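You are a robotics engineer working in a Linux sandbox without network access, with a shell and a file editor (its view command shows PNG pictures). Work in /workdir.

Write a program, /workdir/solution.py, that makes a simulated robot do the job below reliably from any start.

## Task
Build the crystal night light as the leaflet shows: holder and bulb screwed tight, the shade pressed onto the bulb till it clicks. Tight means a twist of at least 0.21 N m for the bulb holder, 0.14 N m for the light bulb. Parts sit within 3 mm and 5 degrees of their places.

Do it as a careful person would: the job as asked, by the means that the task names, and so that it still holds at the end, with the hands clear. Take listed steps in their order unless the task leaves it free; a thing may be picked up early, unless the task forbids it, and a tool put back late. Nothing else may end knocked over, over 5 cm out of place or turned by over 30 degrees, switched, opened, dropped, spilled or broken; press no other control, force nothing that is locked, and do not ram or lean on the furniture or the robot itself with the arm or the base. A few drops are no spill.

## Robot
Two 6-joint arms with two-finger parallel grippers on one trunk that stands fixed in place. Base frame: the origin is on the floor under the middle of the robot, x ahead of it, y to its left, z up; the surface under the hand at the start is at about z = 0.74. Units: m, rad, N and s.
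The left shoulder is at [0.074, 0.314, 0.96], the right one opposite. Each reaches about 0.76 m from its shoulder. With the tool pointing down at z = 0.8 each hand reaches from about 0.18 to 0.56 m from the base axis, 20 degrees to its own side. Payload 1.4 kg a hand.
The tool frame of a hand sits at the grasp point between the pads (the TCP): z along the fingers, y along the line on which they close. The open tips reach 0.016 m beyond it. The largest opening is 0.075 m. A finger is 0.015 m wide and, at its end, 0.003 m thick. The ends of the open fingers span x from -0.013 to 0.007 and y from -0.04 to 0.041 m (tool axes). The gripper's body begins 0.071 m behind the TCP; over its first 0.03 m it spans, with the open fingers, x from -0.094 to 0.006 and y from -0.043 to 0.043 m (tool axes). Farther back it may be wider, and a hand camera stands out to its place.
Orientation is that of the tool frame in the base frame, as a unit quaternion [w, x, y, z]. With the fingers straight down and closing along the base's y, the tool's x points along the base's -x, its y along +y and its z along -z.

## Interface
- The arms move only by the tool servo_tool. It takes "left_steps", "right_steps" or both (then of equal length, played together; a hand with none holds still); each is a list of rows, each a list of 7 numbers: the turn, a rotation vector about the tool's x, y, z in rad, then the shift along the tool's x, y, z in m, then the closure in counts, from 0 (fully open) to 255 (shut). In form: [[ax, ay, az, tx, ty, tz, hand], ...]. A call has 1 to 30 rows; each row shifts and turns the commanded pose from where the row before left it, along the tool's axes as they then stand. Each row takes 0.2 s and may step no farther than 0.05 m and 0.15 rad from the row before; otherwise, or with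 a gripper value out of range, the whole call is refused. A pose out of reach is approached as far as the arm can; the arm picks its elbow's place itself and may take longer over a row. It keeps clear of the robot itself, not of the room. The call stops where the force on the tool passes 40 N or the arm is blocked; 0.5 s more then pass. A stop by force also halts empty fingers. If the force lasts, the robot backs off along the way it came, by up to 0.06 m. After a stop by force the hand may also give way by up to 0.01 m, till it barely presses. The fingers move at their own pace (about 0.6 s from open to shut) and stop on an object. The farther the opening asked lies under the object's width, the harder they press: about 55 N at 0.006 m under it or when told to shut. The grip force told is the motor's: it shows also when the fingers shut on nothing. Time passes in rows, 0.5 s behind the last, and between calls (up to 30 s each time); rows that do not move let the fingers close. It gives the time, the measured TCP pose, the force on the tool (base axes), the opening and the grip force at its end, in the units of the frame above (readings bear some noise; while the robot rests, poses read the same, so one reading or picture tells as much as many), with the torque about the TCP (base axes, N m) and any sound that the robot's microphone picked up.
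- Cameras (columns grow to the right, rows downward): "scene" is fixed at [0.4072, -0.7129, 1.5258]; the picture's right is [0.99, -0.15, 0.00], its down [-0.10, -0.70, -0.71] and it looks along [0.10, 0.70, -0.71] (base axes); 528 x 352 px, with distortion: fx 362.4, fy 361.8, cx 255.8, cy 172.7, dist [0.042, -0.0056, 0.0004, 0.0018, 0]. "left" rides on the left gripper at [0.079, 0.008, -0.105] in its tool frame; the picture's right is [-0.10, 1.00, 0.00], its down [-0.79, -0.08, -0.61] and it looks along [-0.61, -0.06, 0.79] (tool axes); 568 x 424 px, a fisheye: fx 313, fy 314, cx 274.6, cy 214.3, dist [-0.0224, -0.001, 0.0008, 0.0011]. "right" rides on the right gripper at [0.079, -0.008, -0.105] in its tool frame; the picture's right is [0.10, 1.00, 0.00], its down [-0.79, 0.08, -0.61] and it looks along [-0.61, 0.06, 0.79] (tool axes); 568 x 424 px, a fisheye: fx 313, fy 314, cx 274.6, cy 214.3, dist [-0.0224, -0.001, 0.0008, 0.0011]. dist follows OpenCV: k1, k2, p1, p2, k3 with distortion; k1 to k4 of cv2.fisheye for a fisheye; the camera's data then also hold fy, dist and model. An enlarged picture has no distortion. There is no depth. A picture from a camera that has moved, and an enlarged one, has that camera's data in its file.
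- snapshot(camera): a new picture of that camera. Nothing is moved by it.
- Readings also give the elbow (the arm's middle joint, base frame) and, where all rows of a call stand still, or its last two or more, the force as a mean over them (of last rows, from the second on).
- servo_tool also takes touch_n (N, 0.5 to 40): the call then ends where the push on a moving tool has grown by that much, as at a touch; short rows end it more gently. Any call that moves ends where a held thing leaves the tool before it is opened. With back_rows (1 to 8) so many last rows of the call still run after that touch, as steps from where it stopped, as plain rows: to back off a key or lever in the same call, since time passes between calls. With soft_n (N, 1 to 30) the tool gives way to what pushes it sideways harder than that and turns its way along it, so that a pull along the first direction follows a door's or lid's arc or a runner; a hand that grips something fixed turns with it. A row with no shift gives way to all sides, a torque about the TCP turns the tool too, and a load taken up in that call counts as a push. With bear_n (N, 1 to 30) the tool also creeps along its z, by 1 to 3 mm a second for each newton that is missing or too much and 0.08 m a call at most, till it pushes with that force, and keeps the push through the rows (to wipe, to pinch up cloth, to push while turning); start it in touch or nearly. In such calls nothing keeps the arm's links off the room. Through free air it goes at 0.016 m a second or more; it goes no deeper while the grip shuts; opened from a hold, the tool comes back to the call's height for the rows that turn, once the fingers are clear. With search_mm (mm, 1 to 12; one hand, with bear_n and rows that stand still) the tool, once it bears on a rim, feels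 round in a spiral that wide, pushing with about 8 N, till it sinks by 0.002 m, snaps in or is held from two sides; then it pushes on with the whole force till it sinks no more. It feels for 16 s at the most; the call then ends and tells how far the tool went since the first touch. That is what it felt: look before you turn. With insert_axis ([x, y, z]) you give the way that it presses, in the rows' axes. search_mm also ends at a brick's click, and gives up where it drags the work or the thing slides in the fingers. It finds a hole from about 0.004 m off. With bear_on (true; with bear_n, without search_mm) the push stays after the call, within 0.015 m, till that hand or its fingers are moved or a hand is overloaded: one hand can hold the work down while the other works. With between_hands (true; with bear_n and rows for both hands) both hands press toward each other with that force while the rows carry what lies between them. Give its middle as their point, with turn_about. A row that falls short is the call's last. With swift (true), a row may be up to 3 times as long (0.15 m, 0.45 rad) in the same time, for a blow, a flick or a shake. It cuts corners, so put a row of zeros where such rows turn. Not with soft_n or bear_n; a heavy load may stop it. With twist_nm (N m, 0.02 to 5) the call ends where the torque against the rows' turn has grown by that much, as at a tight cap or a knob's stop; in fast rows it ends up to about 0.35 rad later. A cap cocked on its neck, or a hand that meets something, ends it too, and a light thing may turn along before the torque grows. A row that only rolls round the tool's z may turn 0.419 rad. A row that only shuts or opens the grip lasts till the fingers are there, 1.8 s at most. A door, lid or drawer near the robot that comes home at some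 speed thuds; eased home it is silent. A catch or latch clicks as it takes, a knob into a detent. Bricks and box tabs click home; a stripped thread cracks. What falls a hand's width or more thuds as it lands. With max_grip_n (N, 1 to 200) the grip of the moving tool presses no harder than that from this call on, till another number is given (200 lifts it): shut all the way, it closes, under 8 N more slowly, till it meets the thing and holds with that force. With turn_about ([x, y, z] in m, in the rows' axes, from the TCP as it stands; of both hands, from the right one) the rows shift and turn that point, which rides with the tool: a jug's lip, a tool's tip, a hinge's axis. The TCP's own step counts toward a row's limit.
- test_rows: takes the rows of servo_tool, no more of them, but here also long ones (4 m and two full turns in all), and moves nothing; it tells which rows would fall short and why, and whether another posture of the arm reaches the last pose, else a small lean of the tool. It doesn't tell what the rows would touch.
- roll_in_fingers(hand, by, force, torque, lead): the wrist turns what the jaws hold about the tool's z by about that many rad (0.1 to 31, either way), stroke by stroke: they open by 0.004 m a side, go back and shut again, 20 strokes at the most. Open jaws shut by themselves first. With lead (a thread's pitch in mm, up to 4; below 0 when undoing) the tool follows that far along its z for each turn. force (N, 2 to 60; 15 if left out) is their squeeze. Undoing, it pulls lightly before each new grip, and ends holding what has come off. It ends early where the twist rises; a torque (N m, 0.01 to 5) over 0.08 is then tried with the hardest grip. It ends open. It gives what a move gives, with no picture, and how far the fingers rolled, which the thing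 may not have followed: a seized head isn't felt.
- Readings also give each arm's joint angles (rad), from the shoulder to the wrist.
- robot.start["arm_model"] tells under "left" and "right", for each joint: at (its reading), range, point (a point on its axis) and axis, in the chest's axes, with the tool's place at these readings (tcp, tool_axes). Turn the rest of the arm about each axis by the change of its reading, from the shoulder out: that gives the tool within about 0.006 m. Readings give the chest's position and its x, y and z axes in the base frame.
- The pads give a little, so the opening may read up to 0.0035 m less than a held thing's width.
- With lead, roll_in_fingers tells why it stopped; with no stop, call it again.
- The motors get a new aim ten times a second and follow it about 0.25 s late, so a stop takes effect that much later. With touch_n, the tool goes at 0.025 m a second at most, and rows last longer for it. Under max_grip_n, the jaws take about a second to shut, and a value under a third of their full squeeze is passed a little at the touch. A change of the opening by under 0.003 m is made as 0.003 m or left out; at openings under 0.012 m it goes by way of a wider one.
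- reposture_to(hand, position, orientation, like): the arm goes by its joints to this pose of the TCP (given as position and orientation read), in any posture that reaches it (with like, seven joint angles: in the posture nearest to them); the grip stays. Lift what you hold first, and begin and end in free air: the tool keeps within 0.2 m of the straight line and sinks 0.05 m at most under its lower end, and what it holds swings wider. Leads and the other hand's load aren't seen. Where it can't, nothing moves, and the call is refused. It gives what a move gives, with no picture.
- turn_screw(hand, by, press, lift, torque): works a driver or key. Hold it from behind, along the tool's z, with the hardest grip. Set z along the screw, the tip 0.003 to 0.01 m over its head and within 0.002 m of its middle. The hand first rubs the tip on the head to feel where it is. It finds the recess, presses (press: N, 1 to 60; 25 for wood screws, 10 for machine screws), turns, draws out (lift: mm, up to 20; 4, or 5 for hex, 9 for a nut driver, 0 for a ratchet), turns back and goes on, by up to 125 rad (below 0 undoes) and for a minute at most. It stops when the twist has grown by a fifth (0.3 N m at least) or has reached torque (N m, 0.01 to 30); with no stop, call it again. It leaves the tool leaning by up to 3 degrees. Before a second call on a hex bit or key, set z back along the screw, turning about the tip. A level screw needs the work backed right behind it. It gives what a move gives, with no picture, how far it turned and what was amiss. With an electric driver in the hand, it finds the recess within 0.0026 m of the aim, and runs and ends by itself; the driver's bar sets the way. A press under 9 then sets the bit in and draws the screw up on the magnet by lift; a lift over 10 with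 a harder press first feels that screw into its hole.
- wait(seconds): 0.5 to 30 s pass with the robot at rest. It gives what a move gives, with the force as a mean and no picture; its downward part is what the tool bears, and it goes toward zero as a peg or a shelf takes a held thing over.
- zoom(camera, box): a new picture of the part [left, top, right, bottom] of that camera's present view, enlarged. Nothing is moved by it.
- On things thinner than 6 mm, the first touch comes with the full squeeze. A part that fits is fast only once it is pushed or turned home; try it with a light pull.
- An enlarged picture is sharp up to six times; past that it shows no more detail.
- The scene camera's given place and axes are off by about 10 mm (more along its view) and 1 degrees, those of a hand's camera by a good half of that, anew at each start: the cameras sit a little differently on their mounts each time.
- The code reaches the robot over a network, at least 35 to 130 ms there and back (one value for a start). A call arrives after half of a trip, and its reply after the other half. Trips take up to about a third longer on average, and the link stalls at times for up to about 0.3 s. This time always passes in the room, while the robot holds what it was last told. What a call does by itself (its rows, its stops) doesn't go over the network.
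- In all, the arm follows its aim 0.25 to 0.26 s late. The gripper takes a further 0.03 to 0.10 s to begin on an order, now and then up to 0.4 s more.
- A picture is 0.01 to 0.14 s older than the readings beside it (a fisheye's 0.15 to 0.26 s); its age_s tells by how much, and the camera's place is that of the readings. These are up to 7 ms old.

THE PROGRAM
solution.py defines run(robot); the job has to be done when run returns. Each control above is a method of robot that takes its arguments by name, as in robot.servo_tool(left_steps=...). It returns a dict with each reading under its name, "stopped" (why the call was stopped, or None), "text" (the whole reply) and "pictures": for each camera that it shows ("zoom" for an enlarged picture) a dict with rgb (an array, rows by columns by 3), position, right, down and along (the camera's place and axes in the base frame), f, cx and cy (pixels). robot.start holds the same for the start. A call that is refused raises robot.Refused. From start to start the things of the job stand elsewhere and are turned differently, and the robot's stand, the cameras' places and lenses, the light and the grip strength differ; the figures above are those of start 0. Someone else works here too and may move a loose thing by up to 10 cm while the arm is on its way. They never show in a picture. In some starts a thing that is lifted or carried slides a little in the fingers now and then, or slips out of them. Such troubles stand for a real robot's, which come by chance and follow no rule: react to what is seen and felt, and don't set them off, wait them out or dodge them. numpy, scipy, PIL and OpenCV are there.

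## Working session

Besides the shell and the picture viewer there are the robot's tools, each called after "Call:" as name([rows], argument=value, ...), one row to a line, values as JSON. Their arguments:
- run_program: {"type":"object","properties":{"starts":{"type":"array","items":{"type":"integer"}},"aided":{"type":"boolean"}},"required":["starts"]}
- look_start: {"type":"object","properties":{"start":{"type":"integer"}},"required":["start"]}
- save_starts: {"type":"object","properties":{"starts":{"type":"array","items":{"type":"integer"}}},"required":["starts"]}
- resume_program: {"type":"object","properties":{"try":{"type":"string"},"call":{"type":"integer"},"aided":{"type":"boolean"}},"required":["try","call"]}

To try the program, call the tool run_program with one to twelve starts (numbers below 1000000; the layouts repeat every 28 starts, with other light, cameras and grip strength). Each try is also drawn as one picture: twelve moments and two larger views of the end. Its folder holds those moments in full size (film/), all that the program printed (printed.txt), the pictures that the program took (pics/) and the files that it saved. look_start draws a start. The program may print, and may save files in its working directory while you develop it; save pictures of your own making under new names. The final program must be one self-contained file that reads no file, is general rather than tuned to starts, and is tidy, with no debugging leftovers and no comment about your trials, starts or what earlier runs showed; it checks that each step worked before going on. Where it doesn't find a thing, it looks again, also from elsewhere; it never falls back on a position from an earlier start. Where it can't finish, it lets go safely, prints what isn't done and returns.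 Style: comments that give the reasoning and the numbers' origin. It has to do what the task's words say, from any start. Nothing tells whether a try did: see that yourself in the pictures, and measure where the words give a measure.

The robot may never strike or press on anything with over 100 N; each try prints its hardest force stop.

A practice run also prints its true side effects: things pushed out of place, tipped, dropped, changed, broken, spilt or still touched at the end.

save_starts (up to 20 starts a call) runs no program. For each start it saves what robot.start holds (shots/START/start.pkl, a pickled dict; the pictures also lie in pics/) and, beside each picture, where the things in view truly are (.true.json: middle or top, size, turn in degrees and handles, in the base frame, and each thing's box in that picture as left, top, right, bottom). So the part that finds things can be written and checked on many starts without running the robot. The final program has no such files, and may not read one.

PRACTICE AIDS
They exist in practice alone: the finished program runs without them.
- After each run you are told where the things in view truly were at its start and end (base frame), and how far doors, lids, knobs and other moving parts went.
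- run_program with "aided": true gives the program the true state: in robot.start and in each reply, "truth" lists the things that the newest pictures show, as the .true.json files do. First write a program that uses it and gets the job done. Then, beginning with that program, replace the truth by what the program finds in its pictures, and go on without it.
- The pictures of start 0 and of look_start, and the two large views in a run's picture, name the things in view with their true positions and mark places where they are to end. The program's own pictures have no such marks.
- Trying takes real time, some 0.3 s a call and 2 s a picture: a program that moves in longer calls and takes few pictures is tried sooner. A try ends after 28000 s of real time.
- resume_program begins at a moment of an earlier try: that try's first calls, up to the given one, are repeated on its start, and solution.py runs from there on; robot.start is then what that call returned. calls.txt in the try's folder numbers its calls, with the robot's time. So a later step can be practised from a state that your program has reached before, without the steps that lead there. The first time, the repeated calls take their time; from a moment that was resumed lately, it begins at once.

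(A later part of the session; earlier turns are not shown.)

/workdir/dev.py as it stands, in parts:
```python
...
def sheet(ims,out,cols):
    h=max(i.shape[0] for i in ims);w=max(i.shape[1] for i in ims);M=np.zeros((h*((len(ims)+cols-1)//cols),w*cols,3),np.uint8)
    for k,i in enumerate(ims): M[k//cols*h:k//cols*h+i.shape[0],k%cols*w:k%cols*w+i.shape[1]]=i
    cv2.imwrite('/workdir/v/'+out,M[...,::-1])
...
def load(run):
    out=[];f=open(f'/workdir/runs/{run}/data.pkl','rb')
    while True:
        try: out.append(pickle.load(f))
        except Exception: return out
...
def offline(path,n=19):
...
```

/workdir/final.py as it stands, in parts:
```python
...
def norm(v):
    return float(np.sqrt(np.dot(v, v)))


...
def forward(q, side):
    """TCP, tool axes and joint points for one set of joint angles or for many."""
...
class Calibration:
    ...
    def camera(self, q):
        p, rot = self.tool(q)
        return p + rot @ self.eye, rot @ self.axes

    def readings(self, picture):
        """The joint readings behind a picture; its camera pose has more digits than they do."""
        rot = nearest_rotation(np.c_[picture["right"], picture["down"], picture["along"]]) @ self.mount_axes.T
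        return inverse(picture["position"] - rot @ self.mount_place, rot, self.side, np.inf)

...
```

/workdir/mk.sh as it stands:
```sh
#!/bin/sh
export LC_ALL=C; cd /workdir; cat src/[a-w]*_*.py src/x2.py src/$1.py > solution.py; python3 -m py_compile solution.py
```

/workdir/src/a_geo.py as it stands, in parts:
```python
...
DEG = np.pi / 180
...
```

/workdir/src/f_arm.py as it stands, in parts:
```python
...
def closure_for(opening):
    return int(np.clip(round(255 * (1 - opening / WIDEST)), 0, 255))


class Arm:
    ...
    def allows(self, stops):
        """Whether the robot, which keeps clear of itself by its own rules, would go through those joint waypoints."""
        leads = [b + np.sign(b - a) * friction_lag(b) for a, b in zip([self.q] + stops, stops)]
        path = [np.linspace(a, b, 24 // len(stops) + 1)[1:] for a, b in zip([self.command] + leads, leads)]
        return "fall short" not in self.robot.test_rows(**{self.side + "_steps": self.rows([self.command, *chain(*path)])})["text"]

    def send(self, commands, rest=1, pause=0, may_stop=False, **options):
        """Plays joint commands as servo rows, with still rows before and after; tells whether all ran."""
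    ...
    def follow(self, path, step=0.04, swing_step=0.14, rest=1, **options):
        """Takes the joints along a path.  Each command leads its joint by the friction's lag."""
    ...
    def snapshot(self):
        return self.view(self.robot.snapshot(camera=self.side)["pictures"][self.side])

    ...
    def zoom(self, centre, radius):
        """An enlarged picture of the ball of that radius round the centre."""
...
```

View /workdir/v/a.png

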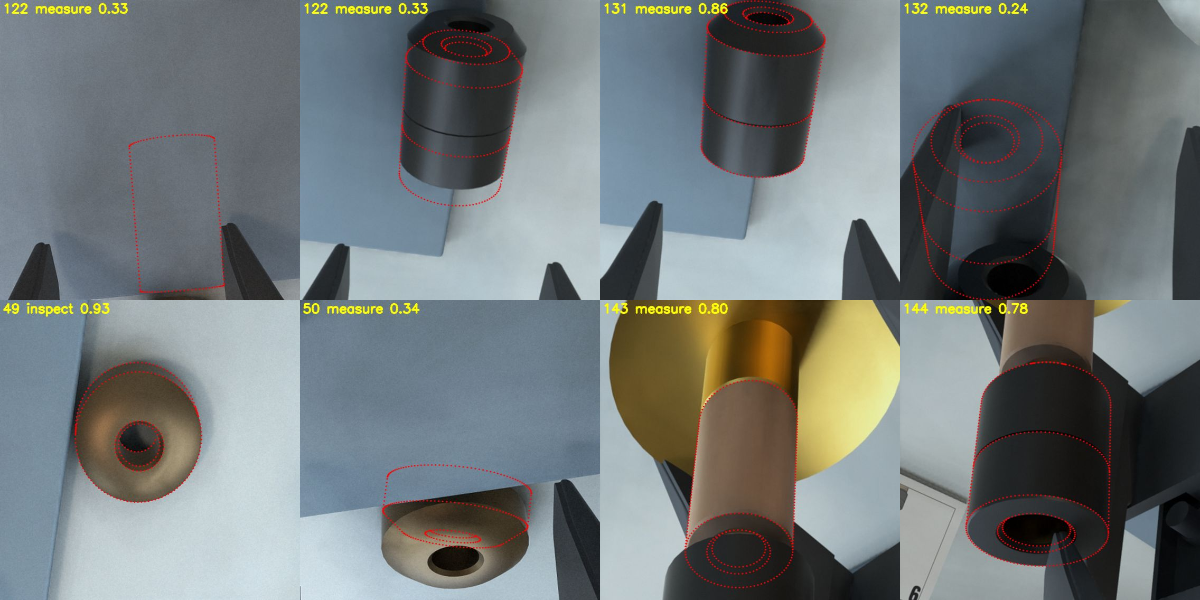

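```bash
cd /workdir && ls runs/047_start169 | grep -v "^d[0-9]" | tr '\n' ' '; grep -n -E " (45[01]|45[2-9]|46[0-1])\.[0-9]" runs/047_start169/calls.txt | cut -c1-260 | head -12; ls runs/047_start169/pics | wc -l; ls runs/047_start169/pics | head -5; cat > t83.py <<'EOF'
from dev import *
for run,side,ns,t0,t1 in [('047_start169','left',[121,122,128,129],448,480),('047_start183','right',[121,122,130,131,132],436,461),('047_start187','left',[49,50],126,136)]:
    D=load(run);M=pickle.load(open('runs/%s/moves.pkl'%run,'rb'))
    for e in D:
        if e[0] in ns:
            q=e[3]['q'];m=min([m for m in M if t0<m['t']<t1 and m['side']==side],key=lambda m:norm(m['q']-q))
            print(run,e[0],e[1],'q',q,'dq',(m['q']-q)*1000,'c-q',(m['c']-m['q'])*1000,'t %.1f'%m['t'],m['n'],m['rest'])
EOF
python3 t83.py
```

```text
calls.txt data.pkl film film.png log.txt moves.pkl pics printed.txt solution.py state0.pkl state1.pkl state2.pkl state3.pkl state4.pkl state5.pkl state6.pkl state7.pkl state8.pkl state9.pkl 376:376 451.3 s servo_tool
377:377 451.4 s zoom
378:378 458.1 s test_rows
379:379 460.3 s servo_tool
380:380 460.4 s test_rows
381:381 460.5 s zoom
382:382 461.5 s test_rows
422
000_left.json
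000_left.png
000_right.json
000_right.png
000_scene.json
047_start169 121 inspect q [ 0.1   0.79  1.28  0.54  1.59 -0.05] dq [ 0.15  0.9  -1.04  1.13  0.29  1.26] c-q [ -5.18  28.17 -26.07 -19.82 -14.52 -17.98] t 451.3 6 2
047_start169 122 measure q [ 0.1   1.21  0.61  1.02  1.57 -0.12] dq [  1.11  -2.5   -0.92 -13.82   0.21   0.12] c-q [-11.29  43.82 -46.05  36.88 -12.09 -15.65] t 460.3 6 2
047_start169 128 inspect q [ 0.1   0.82  1.23  0.55  1.59 -0.05] dq [-0.22 -0.1  -1.58  1.48  0.92  0.84] c-q [ -7.66  28.81 -21.05 -11.11 -14.77 -16.51] t 471.6 6 2
047_start169 129 measure q [ 0.09  0.69  1.77 -0.21  1.54 -0.12] dq [ 0.02 -0.51 -1.05  2.49 -0.26  0.46] c-q [-12.95 -20.3    9.3  -16.63 -21.22 -16.68] t 477.7 5 2
047_start183 121 inspect q [0.18 0.89 1.   1.14 1.6  0.1 ] dq [ 0.3  -1.39  0.5  -1.44  0.37 -2.74] c-q [-16.9   18.18   6.87 -23.07  -7.07 -14.43] t 437.8 4 2
047_start183 122 measure q [ 0.18  1.24  0.53  1.42  1.6  -0.03] dq [ 0.32 -6.3   7.47 -5.8  -0.43 -3.02] c-q [-18.68  10.05  51.29 -10.79  14.38 -11.94] t 441.3 4 2
047_start183 130 inspect q [0.18 0.91 1.01 1.14 1.6  0.1 ] dq [-0.39 -1.4   2.24 -2.47  0.   -2.46] c-q [-14.69  -1.29   1.36 -27.11  -5.07 -16.42] t 453.6 4 2
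047_start183 131 measure q [ 0.18  1.27  0.5   1.44  1.6  -0.03] dq [-0.42 -8.81 30.48 -8.92 -0.95 -1.25] c-q [-17.03 -11.38  49.93 -19.62  16.32 -15.56] t 457.1 4 2
047_start183 132 measure q [ 0.18  1.13  0.92  1.19  1.6  -0.03] dq [-0.42 -1.51 -7.35 -1.65 -1.85 -2.23] c-q [-12.02 -21.43   7.43 -36.98  19.64 -16.8 ] t 459.0 4 1
047_start187 49 inspect q [-0.    1.19  0.57  1.38  1.46 -1.1 ] dq [ 0.2  -1.92  2.51 -1.29  1.09 -0.22] c-q [  3.57  30.48   4.64  -2.83 -13.46 -19.25] t 128.7 9 2
047_start187 50 measure q [-0.1   0.8   1.53  0.49  1.5  -0.05] dq [ 0.64  1.7   1.19  2.14 -0.88 -0.35] c-q [-15.56 -31.11 -32.13 -16.31  10.81  11.98] t 133.7 9 2
```

```bash
cd /workdir && ls runs/047_start169/pics | grep -E "^(37[0-9]|38[0-9])"; cat runs/047_start169/pics/381_*.json | tr -d ' \n' | cut -c1-700; echo; cat runs/047_start169/pics/377_*.json | tr -d ' \n' | cut -c1-700; echo; python3 - <<'EOF'
from dev import *
j=offline('047_start169/state1')
print(j.left.cal.x[:6]/DEG,j.left.cal.x[6:12]*1000)
for q in ([0.1,0.79,1.28,0.54,1.59,-0.05],[0.1,1.21,0.61,1.02,1.57,-0.12]):
    q=np.array(q);print(forward(q,'left')[2]*1000,j.left.cal.camera(q)[0]*1000)
EOF
```

```text
370_left.json
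370_left.png
373_zoom.json
373_zoom.png
376_zoom.json
376_zoom.png
379_zoom.json
379_zoom.png
384_zoom.json
384_zoom.png
386_zoom.json
386_zoom.png
388_zoom.json
388_zoom.png


[-0.   -0.22  3.17  2.63 -0.57  4.37] [ 0.01  0.    2.41 -0.94 -1.95  3.41]
[[  60.    300.    919.1 ]
 [  79.9   298.    960.  ]
 [ 266.5   279.28 1145.82]
 [ 509.1   254.94 1081.21]
 [ 580.31  247.8  1037.44]
 [ 564.25  250.09  987.08]] [479.77 268.66 901.14]
[[  60.    300.    919.1 ]
 [  79.9   298.    960.  ]
 [ 325.67  273.34 1053.2 ]
 [ 576.64  248.16 1050.92]
 [ 636.04  242.2   991.99]
 [ 608.91  244.9   946.65]] [513.06 272.6  887.15]cat: 'runs/047_start169/pics/381_*.json': No such file or directory
cat: 'runs/047_start169/pics/377_*.json': No such file or directory
```

```bash
cd /workdir && for n in 376 379; do cat runs/047_start169/pics/${n}_zoom.json | tr -d ' \n' | cut -c1-600; echo; done; python3 - <<'EOF'
from dev import *
ims=[cv2.resize(cv2.imread('runs/047_start169/pics/%d_zoom.png'%a)[...,::-1],(330,330)) for a in (376,379)]+[cv2.resize(cv2.imread('runs/047_start169/d%03d.jpg'%a)[...,::-1],(330,330)) for a in (121,122)]
sheet(ims,'a.png',4)
EOF
sed -n '/^448/,/^468/p' runs/047_start169/log.txt | cut -c1-140
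```

```text
{"position":[0.4492,0.4148,0.9799],"right":[0.9581,0.2643,0.1107],"down":[0.1193,-0.7191,0.6847],"along":[0.2605,-0.6428,-0.7204],"f":1002.6,"cx":246.6,"cy":704.0,"age_s":0.196}

{"position":[0.4425,0.2547,0.9744],"right":[-0.9045,0.421,-0.0684],"down":[0.2493,0.6518,0.7163],"along":[0.3462,0.6308,-0.6945],"f":1005.0,"cx":246.5,"cy":700.7,"age_s":0.201}
```

View /workdir/v/a.png

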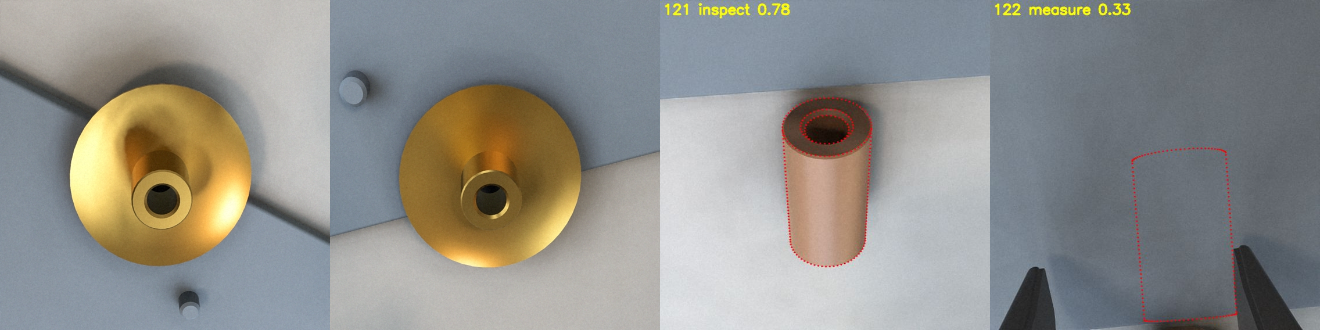

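```bash
cd /workdir && python3 - <<'EOF'
from dev import *
import json
for run,side,ns in (('047_start169','left',[121,122]),('047_start183','right',[121,122,131,132]),('047_start187','left',[49,50])):
  D=load(run);j=offline(run+'/state1');arm=getattr(j,side)
  J={f:json.load(open(f)) for f in glob.glob('runs/%s/pics/*zoom.json'%run)}
  for n in ns:
    e=[x for x in D if x[0]==n][0];q=e[3]['q'];p,R,_=forward(q,side);pos=p+R@arm.cal.mount_place
    im=cv2.imdecode(e[2],1).astype(float)
    f=min(sorted(J,key=lambda f:norm(np.array(J[f]['position'])-pos))[:4],key=lambda f:np.abs(cv2.imread(f[:-4]+'png')[...,::-1]-im).mean())
    print(run,n,f[-14:],J[f]['position'],J[f]['along'],J[f]['age_s'],'mine',pos,(R@arm.cal.mount_axes)[:,2],'cal',e[3]['eye'],e[3]['axes'][:,2],J[f]['cx'],J[f]['cy'],J[f]['f'])
EOF
```

```text
047_start169 121 /419_zoom.json [0.4733, 0.2731, 0.9016] [0.9116, -0.1655, -0.3763] 0.195 mine [0.47 0.27 0.9 ] [ 0.91 -0.17 -0.38] cal [0.48 0.27 0.9 ] [ 0.88 -0.13 -0.46] 254.3 761.3 1220.1
047_start169 122 /424_zoom.json [0.5025, 0.2808, 0.8841] [0.7837, -0.2103, -0.5844] 0.191 mine [0.5  0.28 0.88] [ 0.78 -0.21 -0.58] cal [0.51 0.27 0.89] [ 0.74 -0.17 -0.65] 242.0 576.6 1230.7
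047_start183 121 /412_zoom.json [0.4228, -0.2313, 0.9549] [0.6888, 0.1052, -0.7172] 0.207 mine [ 0.42 -0.23  0.96] [ 0.69  0.11 -0.72] cal [ 0.42 -0.24  0.95] [ 0.72  0.18 -0.67] 356.2 780.1 1129.1
047_start183 122 /417_zoom.json [0.4491, -0.2461, 0.9264] [0.5529, 0.1531, -0.8191] 0.203 mine [ 0.45 -0.24  0.93] [ 0.55  0.16 -0.82] cal [ 0.44 -0.25  0.92] [ 0.59  0.23 -0.77] 269.2 587.6 1165.3
047_start183 131 /437_zoom.json [0.4493, -0.2454, 0.922] [0.5411, 0.1513, -0.8272] 0.213 mine [ 0.45 -0.24  0.92] [ 0.54  0.15 -0.83] cal [ 0.44 -0.25  0.91] [ 0.58  0.23 -0.78] 286.3 503.2 1137.2
047_start183 132 /439_zoom.json [0.4238, -0.2503, 0.8897] [0.5032, 0.1458, -0.8517] 0.192 mine [ 0.42 -0.25  0.89] [ 0.5   0.15 -0.85] cal [ 0.42 -0.26  0.88] [ 0.54  0.23 -0.81] 314.5 345.2 1359.7
047_start187 49 /139_zoom.json [0.528, 0.4055, 0.9234] [0.2273, -0.6557, -0.72] 0.207 mine [0.53 0.41 0.92] [ 0.23 -0.65 -0.72] cal [0.52 0.4  0.93] [ 0.25 -0.64 -0.73] 286.7 849.5 1292.0
047_start187 50 /144_zoom.json [0.412, 0.3463, 0.8508] [0.8333, -0.0649, -0.549] 0.225 mine [0.41 0.35 0.85] [ 0.83 -0.07 -0.55] cal [0.4  0.34 0.85] [ 0.86 -0.07 -0.51] 186.9 554.2 1522.5
```

```bash
cd /workdir && cat > src/e23.py <<'EOF'
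def experiment(j):
    a=j.left;a.closure=closure_for(0.036)
    A=np.array([0.1,0.79,1.28,0.54,1.59,-0.05]);B=np.array([0.1,1.21,0.61,1.02,1.57,-0.12]);H=np.array([0.27,0.3,1.43,0.98,1.61,0.02])
    a.follow([H],rest=2)
    def series(tag,test=False):
        out=[];q0=a.q.copy()
        if test: a.allows([a.q+[0,0.05,0,0,0,0]])
        for k in range(5):
            r=j.robot.snapshot(camera='left');p=r['pictures']['left'];out.append((cv2.cvtColor(np.asarray(p['rgb'])[...,:3],cv2.COLOR_RGB2GRAY).astype(np.float32)[10:170,150:410],a.cal.readings(p),r.get('time',0)))
            if k>=2: j.robot.wait(seconds=0.5)
        w=cv2.createHanningWindow((260,160),cv2.CV_32F)
        print(tag,'c-q',(a.command-q0)*1000)
        for im,q,t in out[:-1]: print('   shift px',np.array(cv2.phaseCorrelate(out[-1][0].copy(),im.copy(),w)[0]),'dq',(q-out[-1][1])*1000)
        a.send([],rest=1)
    for rest in (2,):
        a.follow([A],rest=rest);series('A')
        a.follow([B],rest=rest);series('B',True)
        a.follow([H],rest=rest);series('H')
        a.follow([A],rest=rest);series('A')
        a.follow([B],rest=rest);series('B')
        a.follow([H],rest=rest);series('H')
EOF
./mk.sh e23
```

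```text
(no output)
```

Call:
run_program(starts=[169], aided=true)

```text
start 169: the program ran to its end; ended at 44 s after 62 calls; force stops 0; side effects: none; picture: runs/048_start169/film.png
truly, at the start (base frame, m): night light foot middle [0.539, -0.05, 0.838], turned 137.0 degrees; bronze collar middle [0.324, 0.243, 0.754], turned -90.0 degrees; large crystal ball middle [0.372, -0.007, 0.763], turned 33.0 degrees; brass bead middle [0.4, 0.336, 0.754], turned -117.0 degrees; small crystal ball middle [0.468, 0.14, 0.764], turned -120.0 degrees; drip dish middle [0.485, 0.334, 0.759], turned 4.0 degrees; candle sleeve middle [0.614, 0.254, 0.751], turned -99.0 degrees; bulb holder middle [0.324, -0.19, 0.763], turned 150.0 degrees; light bulb middle [0.308, -0.43, 0.756], turned 36.0 degrees; small lampshade middle [0.446, -0.339, 0.795], turned -51.0 degrees; crystal ball board middle [0.451, 0.225, 0.749], turned -98.0 degrees; lampshade board middle [0.423, -0.306, 0.751], turned -103.0 degrees
truly, at the end (base frame, m): night light foot middle [0.539, -0.05, 0.838], turned 137.0 degrees; bronze collar middle [0.324, 0.243, 0.754], turned -90.0 degrees; large crystal ball middle [0.372, -0.007, 0.763], turned 33.0 degrees; brass bead middle [0.4, 0.336, 0.754], turned -117.0 degrees; small crystal ball middle [0.468, 0.14, 0.764], turned -120.0 degrees; drip dish middle [0.485, 0.334, 0.759], turned 4.0 degrees; candle sleeve middle [0.678, 0.282, 0.751], turned -57.0 degrees; bulb holder middle [0.324, -0.19, 0.763], turned 150.0 degrees; light bulb middle [0.308, -0.43, 0.756], turned 36.0 degrees; small lampshade middle [0.446, -0.339, 0.795], turned -51.0 degrees; crystal ball board middle [0.451, 0.225, 0.749], turned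 -98.0 degrees; lampshade board middle [0.423, -0.306, 0.751], turned -103.0 degrees; night light leaflet middle [0.745, -0.095, 0.873], turned -94.0 degrees
A c-q [ -7.2  29.9 -36.   -7.6 -14.5  -9. ]
   shift px [-3.1 -4.6] dq [ 0.4 -1.   3.3 -0.4  0.1  0.1]
   shift px [0.2 1.9] dq [ 0.3 -0.8  2.4 -0.4  0.1  0.1]
   shift px [0.1 0.9] dq [ 0.3 -0.8  2.4 -0.4  0.1  0.2]
   shift px [0.1 0.3] dq [ 0.3 -0.7  2.3 -0.7  0.1  0.2]
B c-q [ 10.8  23.8   5.   11.9 -15.  -13. ]
   shift px [13.7  1.3] dq [-1.1 -0.3 10.1 -3.7 -0.  -0.3]
   shift px [-1.4  2. ] dq [-1.   0.1  8.7  0.6 -0.2 -0.1]
   shift px [-24.3   1.7] dq [-1.  -0.3  7.4  0.8 -0.2 -0.2]
   shift px [-13.2  11.9] dq [-0.2  0.1  0.9  0.2  0.1  0.1]
H c-q [ 14.2 -18.2  30.  -37.6  18.5  16. ]
   shift px [-109.5   -0.6] dq [-0.3  0.3 -6.5  9.4 -0.5  0.1]
   shift px [ 5.6 21.8] dq [-0.2  0.4 -8.3  5.  -0.2  0.4]
   shift px [-25.   74.4] dq [ 0.1  0.4 -6.8  1.3  0.3  0.5]
   shift px [ -1.7 -26.8] dq [ 0.4  0.3 -6.3 -1.1  0.3  0.7]
A c-q [ -9.2  18.9 -20.  -20.6 -12.5 -11. ]
   shift px [-0.1  1.8] dq [ 0.1 -0.3  0.7  0.8 -0.  -0.2]
   shift px [0.2 1. ] dq [ 0.1 -0.1  0.3  0.7 -0.1 -0.3]
   shift px [0.2 0.9] dq [ 0.1 -0.2  0.5  0.5 -0.2 -0.3]
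   shift px [0.6 0. ] dq [-0.1 -0.2  0.4  0.1 -0.3 -0.4]
B c-q [ -5.2  23.8 -25.   19.9 -15.  -14. ]
   shift px [1.9 0.5] dq [ 0.2 -0.   6.8  0.7  0.4  0.4]
   shift px [-66.4 -16.3] dq [0.3 0.4 7.4 1.8 0.1 0.2]
   shift px [-5.2 -0.4] dq [ 0.3 -0.2  7.8  1.  -0.1  0. ]
   shift px [ 0.1 -0.1] dq [ 0.  -0.6  1.3 -0.4  0.  -0. ]
H c-q [ 10.2 -11.2  25.  -21.6  11.5  12. ]
   shift px [ -4.5 -70.1] dq [-0.5  0.2 -8.   5.   0.1 -0.4]
   shift px [-15.2  49.8] dq [ 0.6  0.6 -8.2  2.3  0.5  1. ]
   shift px [ -3.9 -65.7] dq [ 0.5  0.6 -8.   1.6  0.6  0.9]
   shift px [ -0.8 -12.5] dq [ 0.4  1.  -6.7  0.9  0.9  0.6]
```

```bash
cd /workdir && ls && cat src/j_screw.py
```

```text
__pycache__
an1.py
an2.py
an3.py
an4.py
an5.py
an6.py
dev.py
ed.py
fin.py
final.py
kin.py
kin0.py
mk.sh
mont.py
old
pics
reach.py
runs
shots
solution.py
src
start0
t1.py
t10.py
t11.py
t12.py
t13.py
t14.py
t15.py
t16.py
t17.py
t18.py
t19.py
t2.py
t20.py
t21.py
t22.py
t23.py
t24.py
t25.py
t26.py
t27.py
t28.py
t29.py
t3.py
t30.py
t31.py
t32.py
t33.py
t4.py
t40.py
t41.py
t42.py
t43.py
t44.py
t45.py
t46.py
t47.py
t48.py
t49.py
t5.py
t50.py
t51.py
t52.py
t53.py
t54.py
t55.py
t56.py
t57.py
t58.py
t59.py
t6.py
t60.py
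t61.py
t62.py
t63.py
t64.py
t65.py
t66.py
t67.py
t68.py
t69.py
t7.py
t70.py
t71.py
t72.py
t73.py
t74.py
t75.py
t76.py
t8.py
t80.py
t81.py
t82.py
t83.py
t84.py
t85.py
t9.py
tl.py
v
# ----------------------------------------------------------------------------------------------
# Screwing in the holder and the bulb
# ----------------------------------------------------------------------------------------------
class Thread:
    """A part that screws on: what it goes onto, how far over its final place it stands when only
    set on (m), its pitch (m), the gap as the camera reads it (m) at which it may be about to come
    home, and the grip (N) and the twist (N m) that tighten it."""

    def __init__(self, onto, travel, pitch, near, force, twist):
        self.onto, self.travel, self.pitch, self.near, self.force, self.twist = onto, travel, pitch, near, force, twist


# The twists are the task's 0.21 and 0.14 N m with a margin for the joints' friction, which may
# make up 0.15 N m of the reading.  The pads pass on about 0.4 times the grip times the width.
THREADS = {HOLDER: Thread(SLEEVE, 0.006, 0.0015, 0.0002, 60, 0.42), BULB: Thread(HOLDER, 0.008, 0.003, 0.0026, 30, 0.32)}
DISH_RIM = -0.0046  # its height over the dish's middle


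class Screwer(Builder):
    def __init__(self, robot):
        super().__init__(robot)
        self.steadying = False

    def steady(self):
        """The left hand takes hold of the dish's rim, since the whole lamp spins at 0.13 N m."""
        arm, dish, seat, options = self.left, self.room.things[DISH], np.array([-0.003, 0, 0.008]), []
        for lean, aside in product((80, 84), range(-55, -14, 5)):
            hold = hold_at(dish, lean * DEG, DISH_RIM, seat)
            yaw = arm.heading(dish.centre) + aside * DEG
            p, rot = upright(hold, dish.centre, yaw)
            back = -unit(flat(rot[:, 2]))
            q = arm.cal.joints(p + np.outer([0, 0.03, 0.055], back), rot)
            if joint_room(q).min() > 0.05:
                # The flatter it lies and the farther round to the left, the more room the right hand has to turn.
                cost = (100 * over_by(0.025, arm.clearance(q, WIDEST, self.lamp).min()) + 3 * over_by(0.25, joint_room(q).min())
                        + 3 * over_by(0.5, q[:, 4].min()) + (aside + 55) / 60 + (84 - lean) / 5)
                options.append((cost, hold, yaw, back))
        if not options:
            raise Trouble("the left hand can't reach the dish")
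        _, hold, yaw, back = min(options, key=lambda option: option[0])
        arm.closure = closure_for(WIDEST)
        arm.travel(arm.reach(*upright(hold, dish.centre + 0.055 * back, yaw)), rest=2)
        self.steadying = True
        for away, doubt in ((0.03, 0.014), (0.012, 0.004)):
            self.measure(arm, dish, doubt, 0.4)
            arm.line(*upright(hold, dish.centre + away * back, yaw), 0.012)
            arm.settle(*upright(hold, dish.centre + away * back, yaw), seat, 0.0015, 0.003, 0.04, 4)
        arm.line(*upright(hold, dish.centre, yaw), 0.008)
        arm.settle(*upright(hold, dish.centre, yaw), seat, 0.0012, 0.002, 0.04, 4)
        self.say("steady", (arm.pose()[0] - upright(hold, dish.centre, yaw)[0]) * 1000, (yaw - arm.heading(dish.centre)) / DEG)
        arm.grip(0, 25)
        self.say("steadied", arm.opening)
        self.truth(DISH, FOOT)
        if abs(arm.opening - 2 * DISH.radius + 0.001) > 0.004:
            raise Trouble("the dish is not squarely between the fingers")

    def release_lamp(self):
        if self.steadying:
            arm, self.steadying = self.left, False
            arm.relax()
            arm.grip(WIDEST)
            arm.back_off(-0.05 * unit(flat(arm.pose()[1][:, 2])), 0.015)

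    def sweep(self, hold, centre):
        """The headings between which the right hand can turn a part there, from the left to the right."""
        arm, shape = self.right, hold.thing.shape
        yaws = arm.heading(centre) + np.arange(-65, 66, 5) * DEG
        p, rot = (np.array(a) for a in zip(*[upright(hold, centre, yaw) for yaw in yaws]))
        q = arm.cal.joints(p, rot)
        # With its fifth joint nearly straight the wrist has to whip round, and the hand strays.
        ok = (joint_room(q) > 0.07) & (np.abs(q[:, 4] - np.pi / 2) < 1.1)
        ok[ok] = arm.clearance(q[ok], GRIPS[shape].width + 0.018, self.lamp + [shape], load=False) > 0.003
        runs = np.split(np.arange(len(yaws)), np.flatnonzero(~ok))
        run = max((r[ok[r]] for r in runs), key=len)
        return (yaws[run[-1]], yaws[run[0]]) if len(run) else (0, 0)

    def first_turn(self, hold):
        """The cost of setting a part on its thread in that hold, and the headings for its first turn."""
        shape = hold.thing.shape
        place = np.r_[self.room.things[FOOT].centre[:2], TABLE + HEIGHTS[shape] + THREADS[shape].travel]
        (first, last), (high, low) = (self.sweep(hold, place + h * UP) for h in (0, 0.024))
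        first = min(first, high, self.right.heading(place) + 35 * DEG)
        last = max(last, first - 70 * DEG)
        if first - last < 30 * DEG or first < low or not 15 * DEG < lean_of(hold.axis) < 108 * DEG:
            return np.inf, 0, 0
        return 2 * (70 * DEG - first + last) + 0.7 * abs(lean_of(hold.axis) - 55 * DEG), first, last

    def set_on(self):
        """Sets the part in the right hand onto its thread and gives it a first turn."""
        arm, hold = self.right, self.right.held
        shape = hold.thing.shape
        thread, below = THREADS[shape], self.room.things[THREADS[shape].onto]
        rise = HEIGHTS[shape] + thread.travel - HEIGHTS[thread.onto]
        cost, first, last = self.first_turn(hold)
        self.say("set_on", lean_of(hold.axis) / DEG, first / DEG, last / DEG)
        if not np.isfinite(cost):
            raise Trouble("the %s sits badly in the fingers" % shape.name)

        def over(height, yaw=first):
            return upright(hold, below.centre + (rise + height) * UP, yaw)

        # The thread begins 7 mm below the rim; a part that stands on the rim holds the hand back.
        arm.travel(arm.reach(*over(0.024)), rest=2)
        for height, doubt, level in ((0.012, 0.014, 0.0015), (0.009, 0.003, 0.0008)):
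            self.check_hold(arm, 0.004)
            self.measure(arm, below, doubt, 0.4)
            if doubt > 0.01:
                arm.line(*over(0.021), 0.012)
            arm.poise(*over(0.007), hold.end(), height, level)
        miss = arm.sink(*over(-0.001), hold.end())
        self.say("  on", miss * 1000)
        self.truth(shape, FOOT)
        if norm(miss[:2]) > 0.009 or miss[2] > 0.0055 or self.check_hold(arm, 0.003) > 0.004:
            arm.back_off(0.022 * UP, 0.012)
            raise Trouble("the %s has not gone onto its thread" % shape.name)
        try:
            arm.line(*over(-0.003, last), 0.03, hold.centre, swing_step=0.1)
            self.say("  turned", (arm.pose()[0] - over(0, last)[0]) * 1000)
        finally:
            hold.thing.score = 0
            if arm.held:
                self.let_go(arm)
                arm.back_off(0.03 * UP)
        self.truth(shape, FOOT)
        if not self.seen_on_lamp(arm, shape, thread.travel):
            raise Lost(shape)

    def screw(self, thing):
        """Turns a part that sits on its thread, stroke by stroke, till it is home and tight."""
        arm, shape, grip, thread = self.right, thing.shape, GRIPS[thing.shape], THREADS[thing.shape]
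        below, options = self.room.things[thread.onto], []
        for lean in np.arange(25, 66, 5) * DEG:
            hold = hold_at(thing, lean, grip.place, np.array([0, 0, 0.007]))
            first, last = self.sweep(hold, thing.centre)
            above = arm.cal.joints(*upright(hold, thing.centre + 0.035 * UP, (first + last) / 2))
            if first - last > 35 * DEG and joint_room(above) > 0.05:
                options.append((first - last - 0.5 * lean, first, last, hold))
        if not options:
            raise Trouble("the right hand can't reach the %s" % shape.name)
        _, first, last, hold = max(options, key=lambda option: option[0])
        middle, opening = (first + last) / 2, closure_for(grip.width + 0.018)

        def allowed(end):
            """That end of the stroke, or a nearer one if the robot finds its arms too close together there."""
            for end in np.linspace(end, middle, 8)[:5]:
                if arm.allows([arm.reach(*upright(hold, thing.centre, yaw), 0.0) for yaw in np.linspace(middle, end, 4)]):
                    break
            return end

        def swing_to(yaw, height=0.0, rest=1):
            arm.closure = opening
            arm.line(*upright(hold, thing.centre + height * UP, yaw), 0.04, hold.centre, pause=1, rest=rest)

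        def stroke(start, end, force, pace, twist):
            """Swings back with open fingers, grips and turns; gives how far it came, if the twist stopped it."""
            swing_to(start)
            arm.closure = 255  # shut in the same call, so that the twist counts from the empty hand's
            sink = thread.pitch * (start - end) / (2 * np.pi) + 0.001
            arm.line(*upright(hold, thing.centre - sink * UP, end), 0.04, hold.centre, swing_step=pace,
                     pause=1, rest=0, max_grip_n=force, may_stop=True, twist_nm=twist)
            rot = arm.pose()[1]
            turned = start - np.arctan2(-rot[1, 0], -rot[0, 0])
            self.say("  stroke", twist, turned / DEG, (arm.pose()[0] + rot @ hold.centre - thing.centre) * 1000, arm.opening, arm.reply["right_torque"][2], rotvec(arm.cal.tool(arm.command)[1] @ rot.T)[2], arm.reply["left_torque"][2], arm.reply.get("heard"))
            self.truth(shape, FOOT)
            if arm.opening < grip.width - 0.006:
                raise Lost(FOOT)
            return turned if "torque" in (arm.reply["stopped"] or "") else None

        def gap():
            """Looks at the part and the one below it; gives how far it still has to go down."""
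            swing_to(middle, rest=2)
            self.measure(arm, below, 0.005, 0.3)
            self.measure(arm, thing, 0.005, 0.45)
            self.say("  gap", (thing.centre[2] - below.centre[2] - HEIGHTS[shape] + HEIGHTS[thread.onto]) * 1000)
            return thing.centre[2] - below.centre[2] - HEIGHTS[shape] + HEIGHTS[thread.onto]

        arm.closure = opening
        arm.travel(arm.reach(*upright(hold, thing.centre + 0.03 * UP, middle)), rest=2)
        self.measure(arm, thing, 0.025, 0.45)  # the two arms' calibrations differ by up to 2 cm
        first, last = allowed(first), allowed(last)
        self.say("screw", lean_of(hold.axis) / DEG, (first - middle) / DEG, (last - middle) / DEG)
        try:
            # Quick strokes with a light grip run it down.  They can't stop short, so they end before it is home.
            advance, left, idle = thread.pitch * (first - last) / (2 * np.pi), gap() - thread.near, 0
            while left > 0.5 * advance and idle < 2:
                strokes = min(int(left / advance + 0.5), 5)
                stopped = any(stroke(first, last, grip.force, 0.14, 0.22) is not None for _ in range(strokes))
                before, left = left, gap() - thread.near
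                idle += stopped or before - left < 0.5 * strokes * advance
            if left > 0.002:
                raise Trouble("the %s doesn't go down its thread" % shape.name)
            # Slow, hard strokes tighten it.  Once it is tight, a stroke only winds up the soft wrist,
            # by less than 20 degrees; two such in a row rule out a stop by the joints' friction.
            firm, reach = 0, min(0.45, first - middle, middle - last)
            for _ in range(24):
                turned = stroke(middle + reach, middle - reach, thread.force, 0.04, thread.twist)
                firm = firm + 1 if turned is not None and turned < 20 * DEG else 0
                if firm == 2:
                    return
            raise Trouble("the %s doesn't get tight" % shape.name)
        finally:
            arm.relax()
            arm.grip(grip.width + 0.018)
            arm.back_off(0.03 * UP, 0.015)

    def screw_in(self, shape):
        """Puts the holder or the bulb on and screws it tight."""
        if not self.knows(FOOT):
            self.locate(FOOT)
        if shape not in self.lamp and (self.knows(shape) or not self.seen_on_lamp(self.right, shape, THREADS[shape].travel)):
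            self.left.park()
            self.fetch(self.right, shape, lambda hold: self.first_turn(hold)[0])
            self.left.park()
            self.set_on()
        self.right.park()
        self.steady()
        self.screw(self.room.things[shape])
        self.release_lamp()
```

```bash
cd /workdir && ls runs/048_start169 runs/048_start169/pics | head -80; cat src/e23.py
```

```text
runs/048_start169:
calls.txt
data.pkl
film
film.png
log.txt
moves.pkl
pics
printed.txt
solution.py

runs/048_start169/pics:
000_left.json
000_left.png
000_right.json
000_right.png
000_scene.json
000_scene.png
003_left.json
003_left.png
004_left.json
004_left.png
005_left.json
005_left.png
008_left.json
008_left.png
010_left.json
010_left.png
016_left.json
016_left.png
017_left.json
017_left.png
018_left.json
018_left.png
020_left.json
020_left.png
022_left.json
022_left.png
027_left.json
027_left.png
028_left.json
028_left.png
029_left.json
029_left.png
031_left.json
031_left.png
033_left.json
033_left.png
038_left.json
038_left.png
039_left.json
039_left.png
040_left.json
040_left.png
042_left.json
042_left.png
044_left.json
044_left.png
049_left.json
049_left.png
050_left.json
050_left.png
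051_left.json
051_left.png
053_left.json
053_left.png
055_left.json
055_left.png
060_left.json
060_left.png
061_left.json
061_left.png
062_left.json
062_left.png
064_left.json
064_left.png
066_left.json
066_left.png
def experiment(j):
    a=j.left;a.closure=closure_for(0.036)
    A=np.array([0.1,0.79,1.28,0.54,1.59,-0.05]);B=np.array([0.1,1.21,0.61,1.02,1.57,-0.12]);H=np.array([0.27,0.3,1.43,0.98,1.61,0.02])
    a.follow([H],rest=2)
    def series(tag,test=False):
        out=[];q0=a.q.copy()
        if test: a.allows([a.q+[0,0.05,0,0,0,0]])
        for k in range(5):
            r=j.robot.snapshot(camera='left');p=r['pictures']['left'];out.append((cv2.cvtColor(np.asarray(p['rgb'])[...,:3],cv2.COLOR_RGB2GRAY).astype(np.float32)[10:170,150:410],a.cal.readings(p),r.get('time',0)))
            if k>=2: j.robot.wait(seconds=0.5)
        w=cv2.createHanningWindow((260,160),cv2.CV_32F)
        print(tag,'c-q',(a.command-q0)*1000)
        for im,q,t in out[:-1]: print('   shift px',np.array(cv2.phaseCorrelate(out[-1][0].copy(),im.copy(),w)[0]),'dq',(q-out[-1][1])*1000)
        a.send([],rest=1)
    for rest in (2,):
        a.follow([A],rest=rest);series('A')
        a.follow([B],rest=rest);series('B',True)
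        a.follow([H],rest=rest);series('H')
        a.follow([A],rest=rest);series('A')
        a.follow([B],rest=rest);series('B')
        a.follow([H],rest=rest);series('H')
```

```bash
cd /workdir && cat runs/048_start169/log.txt runs/048_start169/printed.txt | head -60; python3 - <<'E'
import cv2,numpy as np
ims=[cv2.imread('runs/048_start169/pics/%03d_left.png'%k) for k in (3,4,5,8,10,16,17,18,20,22,27,28,29,31,33)]
ims=[cv2.resize(i,(340,254)) for i in ims]
cv2.imwrite('v/a.png',np.vstack([np.hstack(ims[k*5:k*5+5]) for k in range(3)]))
E
```

```text
44 END ['t foot'] cpu 1
A c-q [ -7.2  29.9 -36.   -7.6 -14.5  -9. ]
   shift px [-3.1 -4.6] dq [ 0.4 -1.   3.3 -0.4  0.1  0.1]
   shift px [0.2 1.9] dq [ 0.3 -0.8  2.4 -0.4  0.1  0.1]
   shift px [0.1 0.9] dq [ 0.3 -0.8  2.4 -0.4  0.1  0.2]
   shift px [0.1 0.3] dq [ 0.3 -0.7  2.3 -0.7  0.1  0.2]
B c-q [ 10.8  23.8   5.   11.9 -15.  -13. ]
   shift px [13.7  1.3] dq [-1.1 -0.3 10.1 -3.7 -0.  -0.3]
   shift px [-1.4  2. ] dq [-1.   0.1  8.7  0.6 -0.2 -0.1]
   shift px [-24.3   1.7] dq [-1.  -0.3  7.4  0.8 -0.2 -0.2]
   shift px [-13.2  11.9] dq [-0.2  0.1  0.9  0.2  0.1  0.1]
H c-q [ 14.2 -18.2  30.  -37.6  18.5  16. ]
   shift px [-109.5   -0.6] dq [-0.3  0.3 -6.5  9.4 -0.5  0.1]
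   shift px [ 5.6 21.8] dq [-0.2  0.4 -8.3  5.  -0.2  0.4]
   shift px [-25.   74.4] dq [ 0.1  0.4 -6.8  1.3  0.3  0.5]
   shift px [ -1.7 -26.8] dq [ 0.4  0.3 -6.3 -1.1  0.3  0.7]
A c-q [ -9.2  18.9 -20.  -20.6 -12.5 -11. ]
   shift px [-0.1  1.8] dq [ 0.1 -0.3  0.7  0.8 -0.  -0.2]
   shift px [0.2 1. ] dq [ 0.1 -0.1  0.3  0.7 -0.1 -0.3]
   shift px [0.2 0.9] dq [ 0.1 -0.2  0.5  0.5 -0.2 -0.3]
   shift px [0.6 0. ] dq [-0.1 -0.2  0.4  0.1 -0.3 -0.4]
B c-q [ -5.2  23.8 -25.   19.9 -15.  -14. ]
   shift px [1.9 0.5] dq [ 0.2 -0.   6.8  0.7  0.4  0.4]
   shift px [-66.4 -16.3] dq [0.3 0.4 7.4 1.8 0.1 0.2]
   shift px [-5.2 -0.4] dq [ 0.3 -0.2  7.8  1.  -0.1  0. ]
   shift px [ 0.1 -0.1] dq [ 0.  -0.6  1.3 -0.4  0.  -0. ]
H c-q [ 10.2 -11.2  25.  -21.6  11.5  12. ]
   shift px [ -4.5 -70.1] dq [-0.5  0.2 -8.   5.   0.1 -0.4]
   shift px [-15.2  49.8] dq [ 0.6  0.6 -8.2  2.3  0.5  1. ]
   shift px [ -3.9 -65.7] dq [ 0.5  0.6 -8.   1.6  0.6  0.9]
   shift px [ -0.8 -12.5] dq [ 0.4  1.  -6.7  0.9  0.9  0.6]
```

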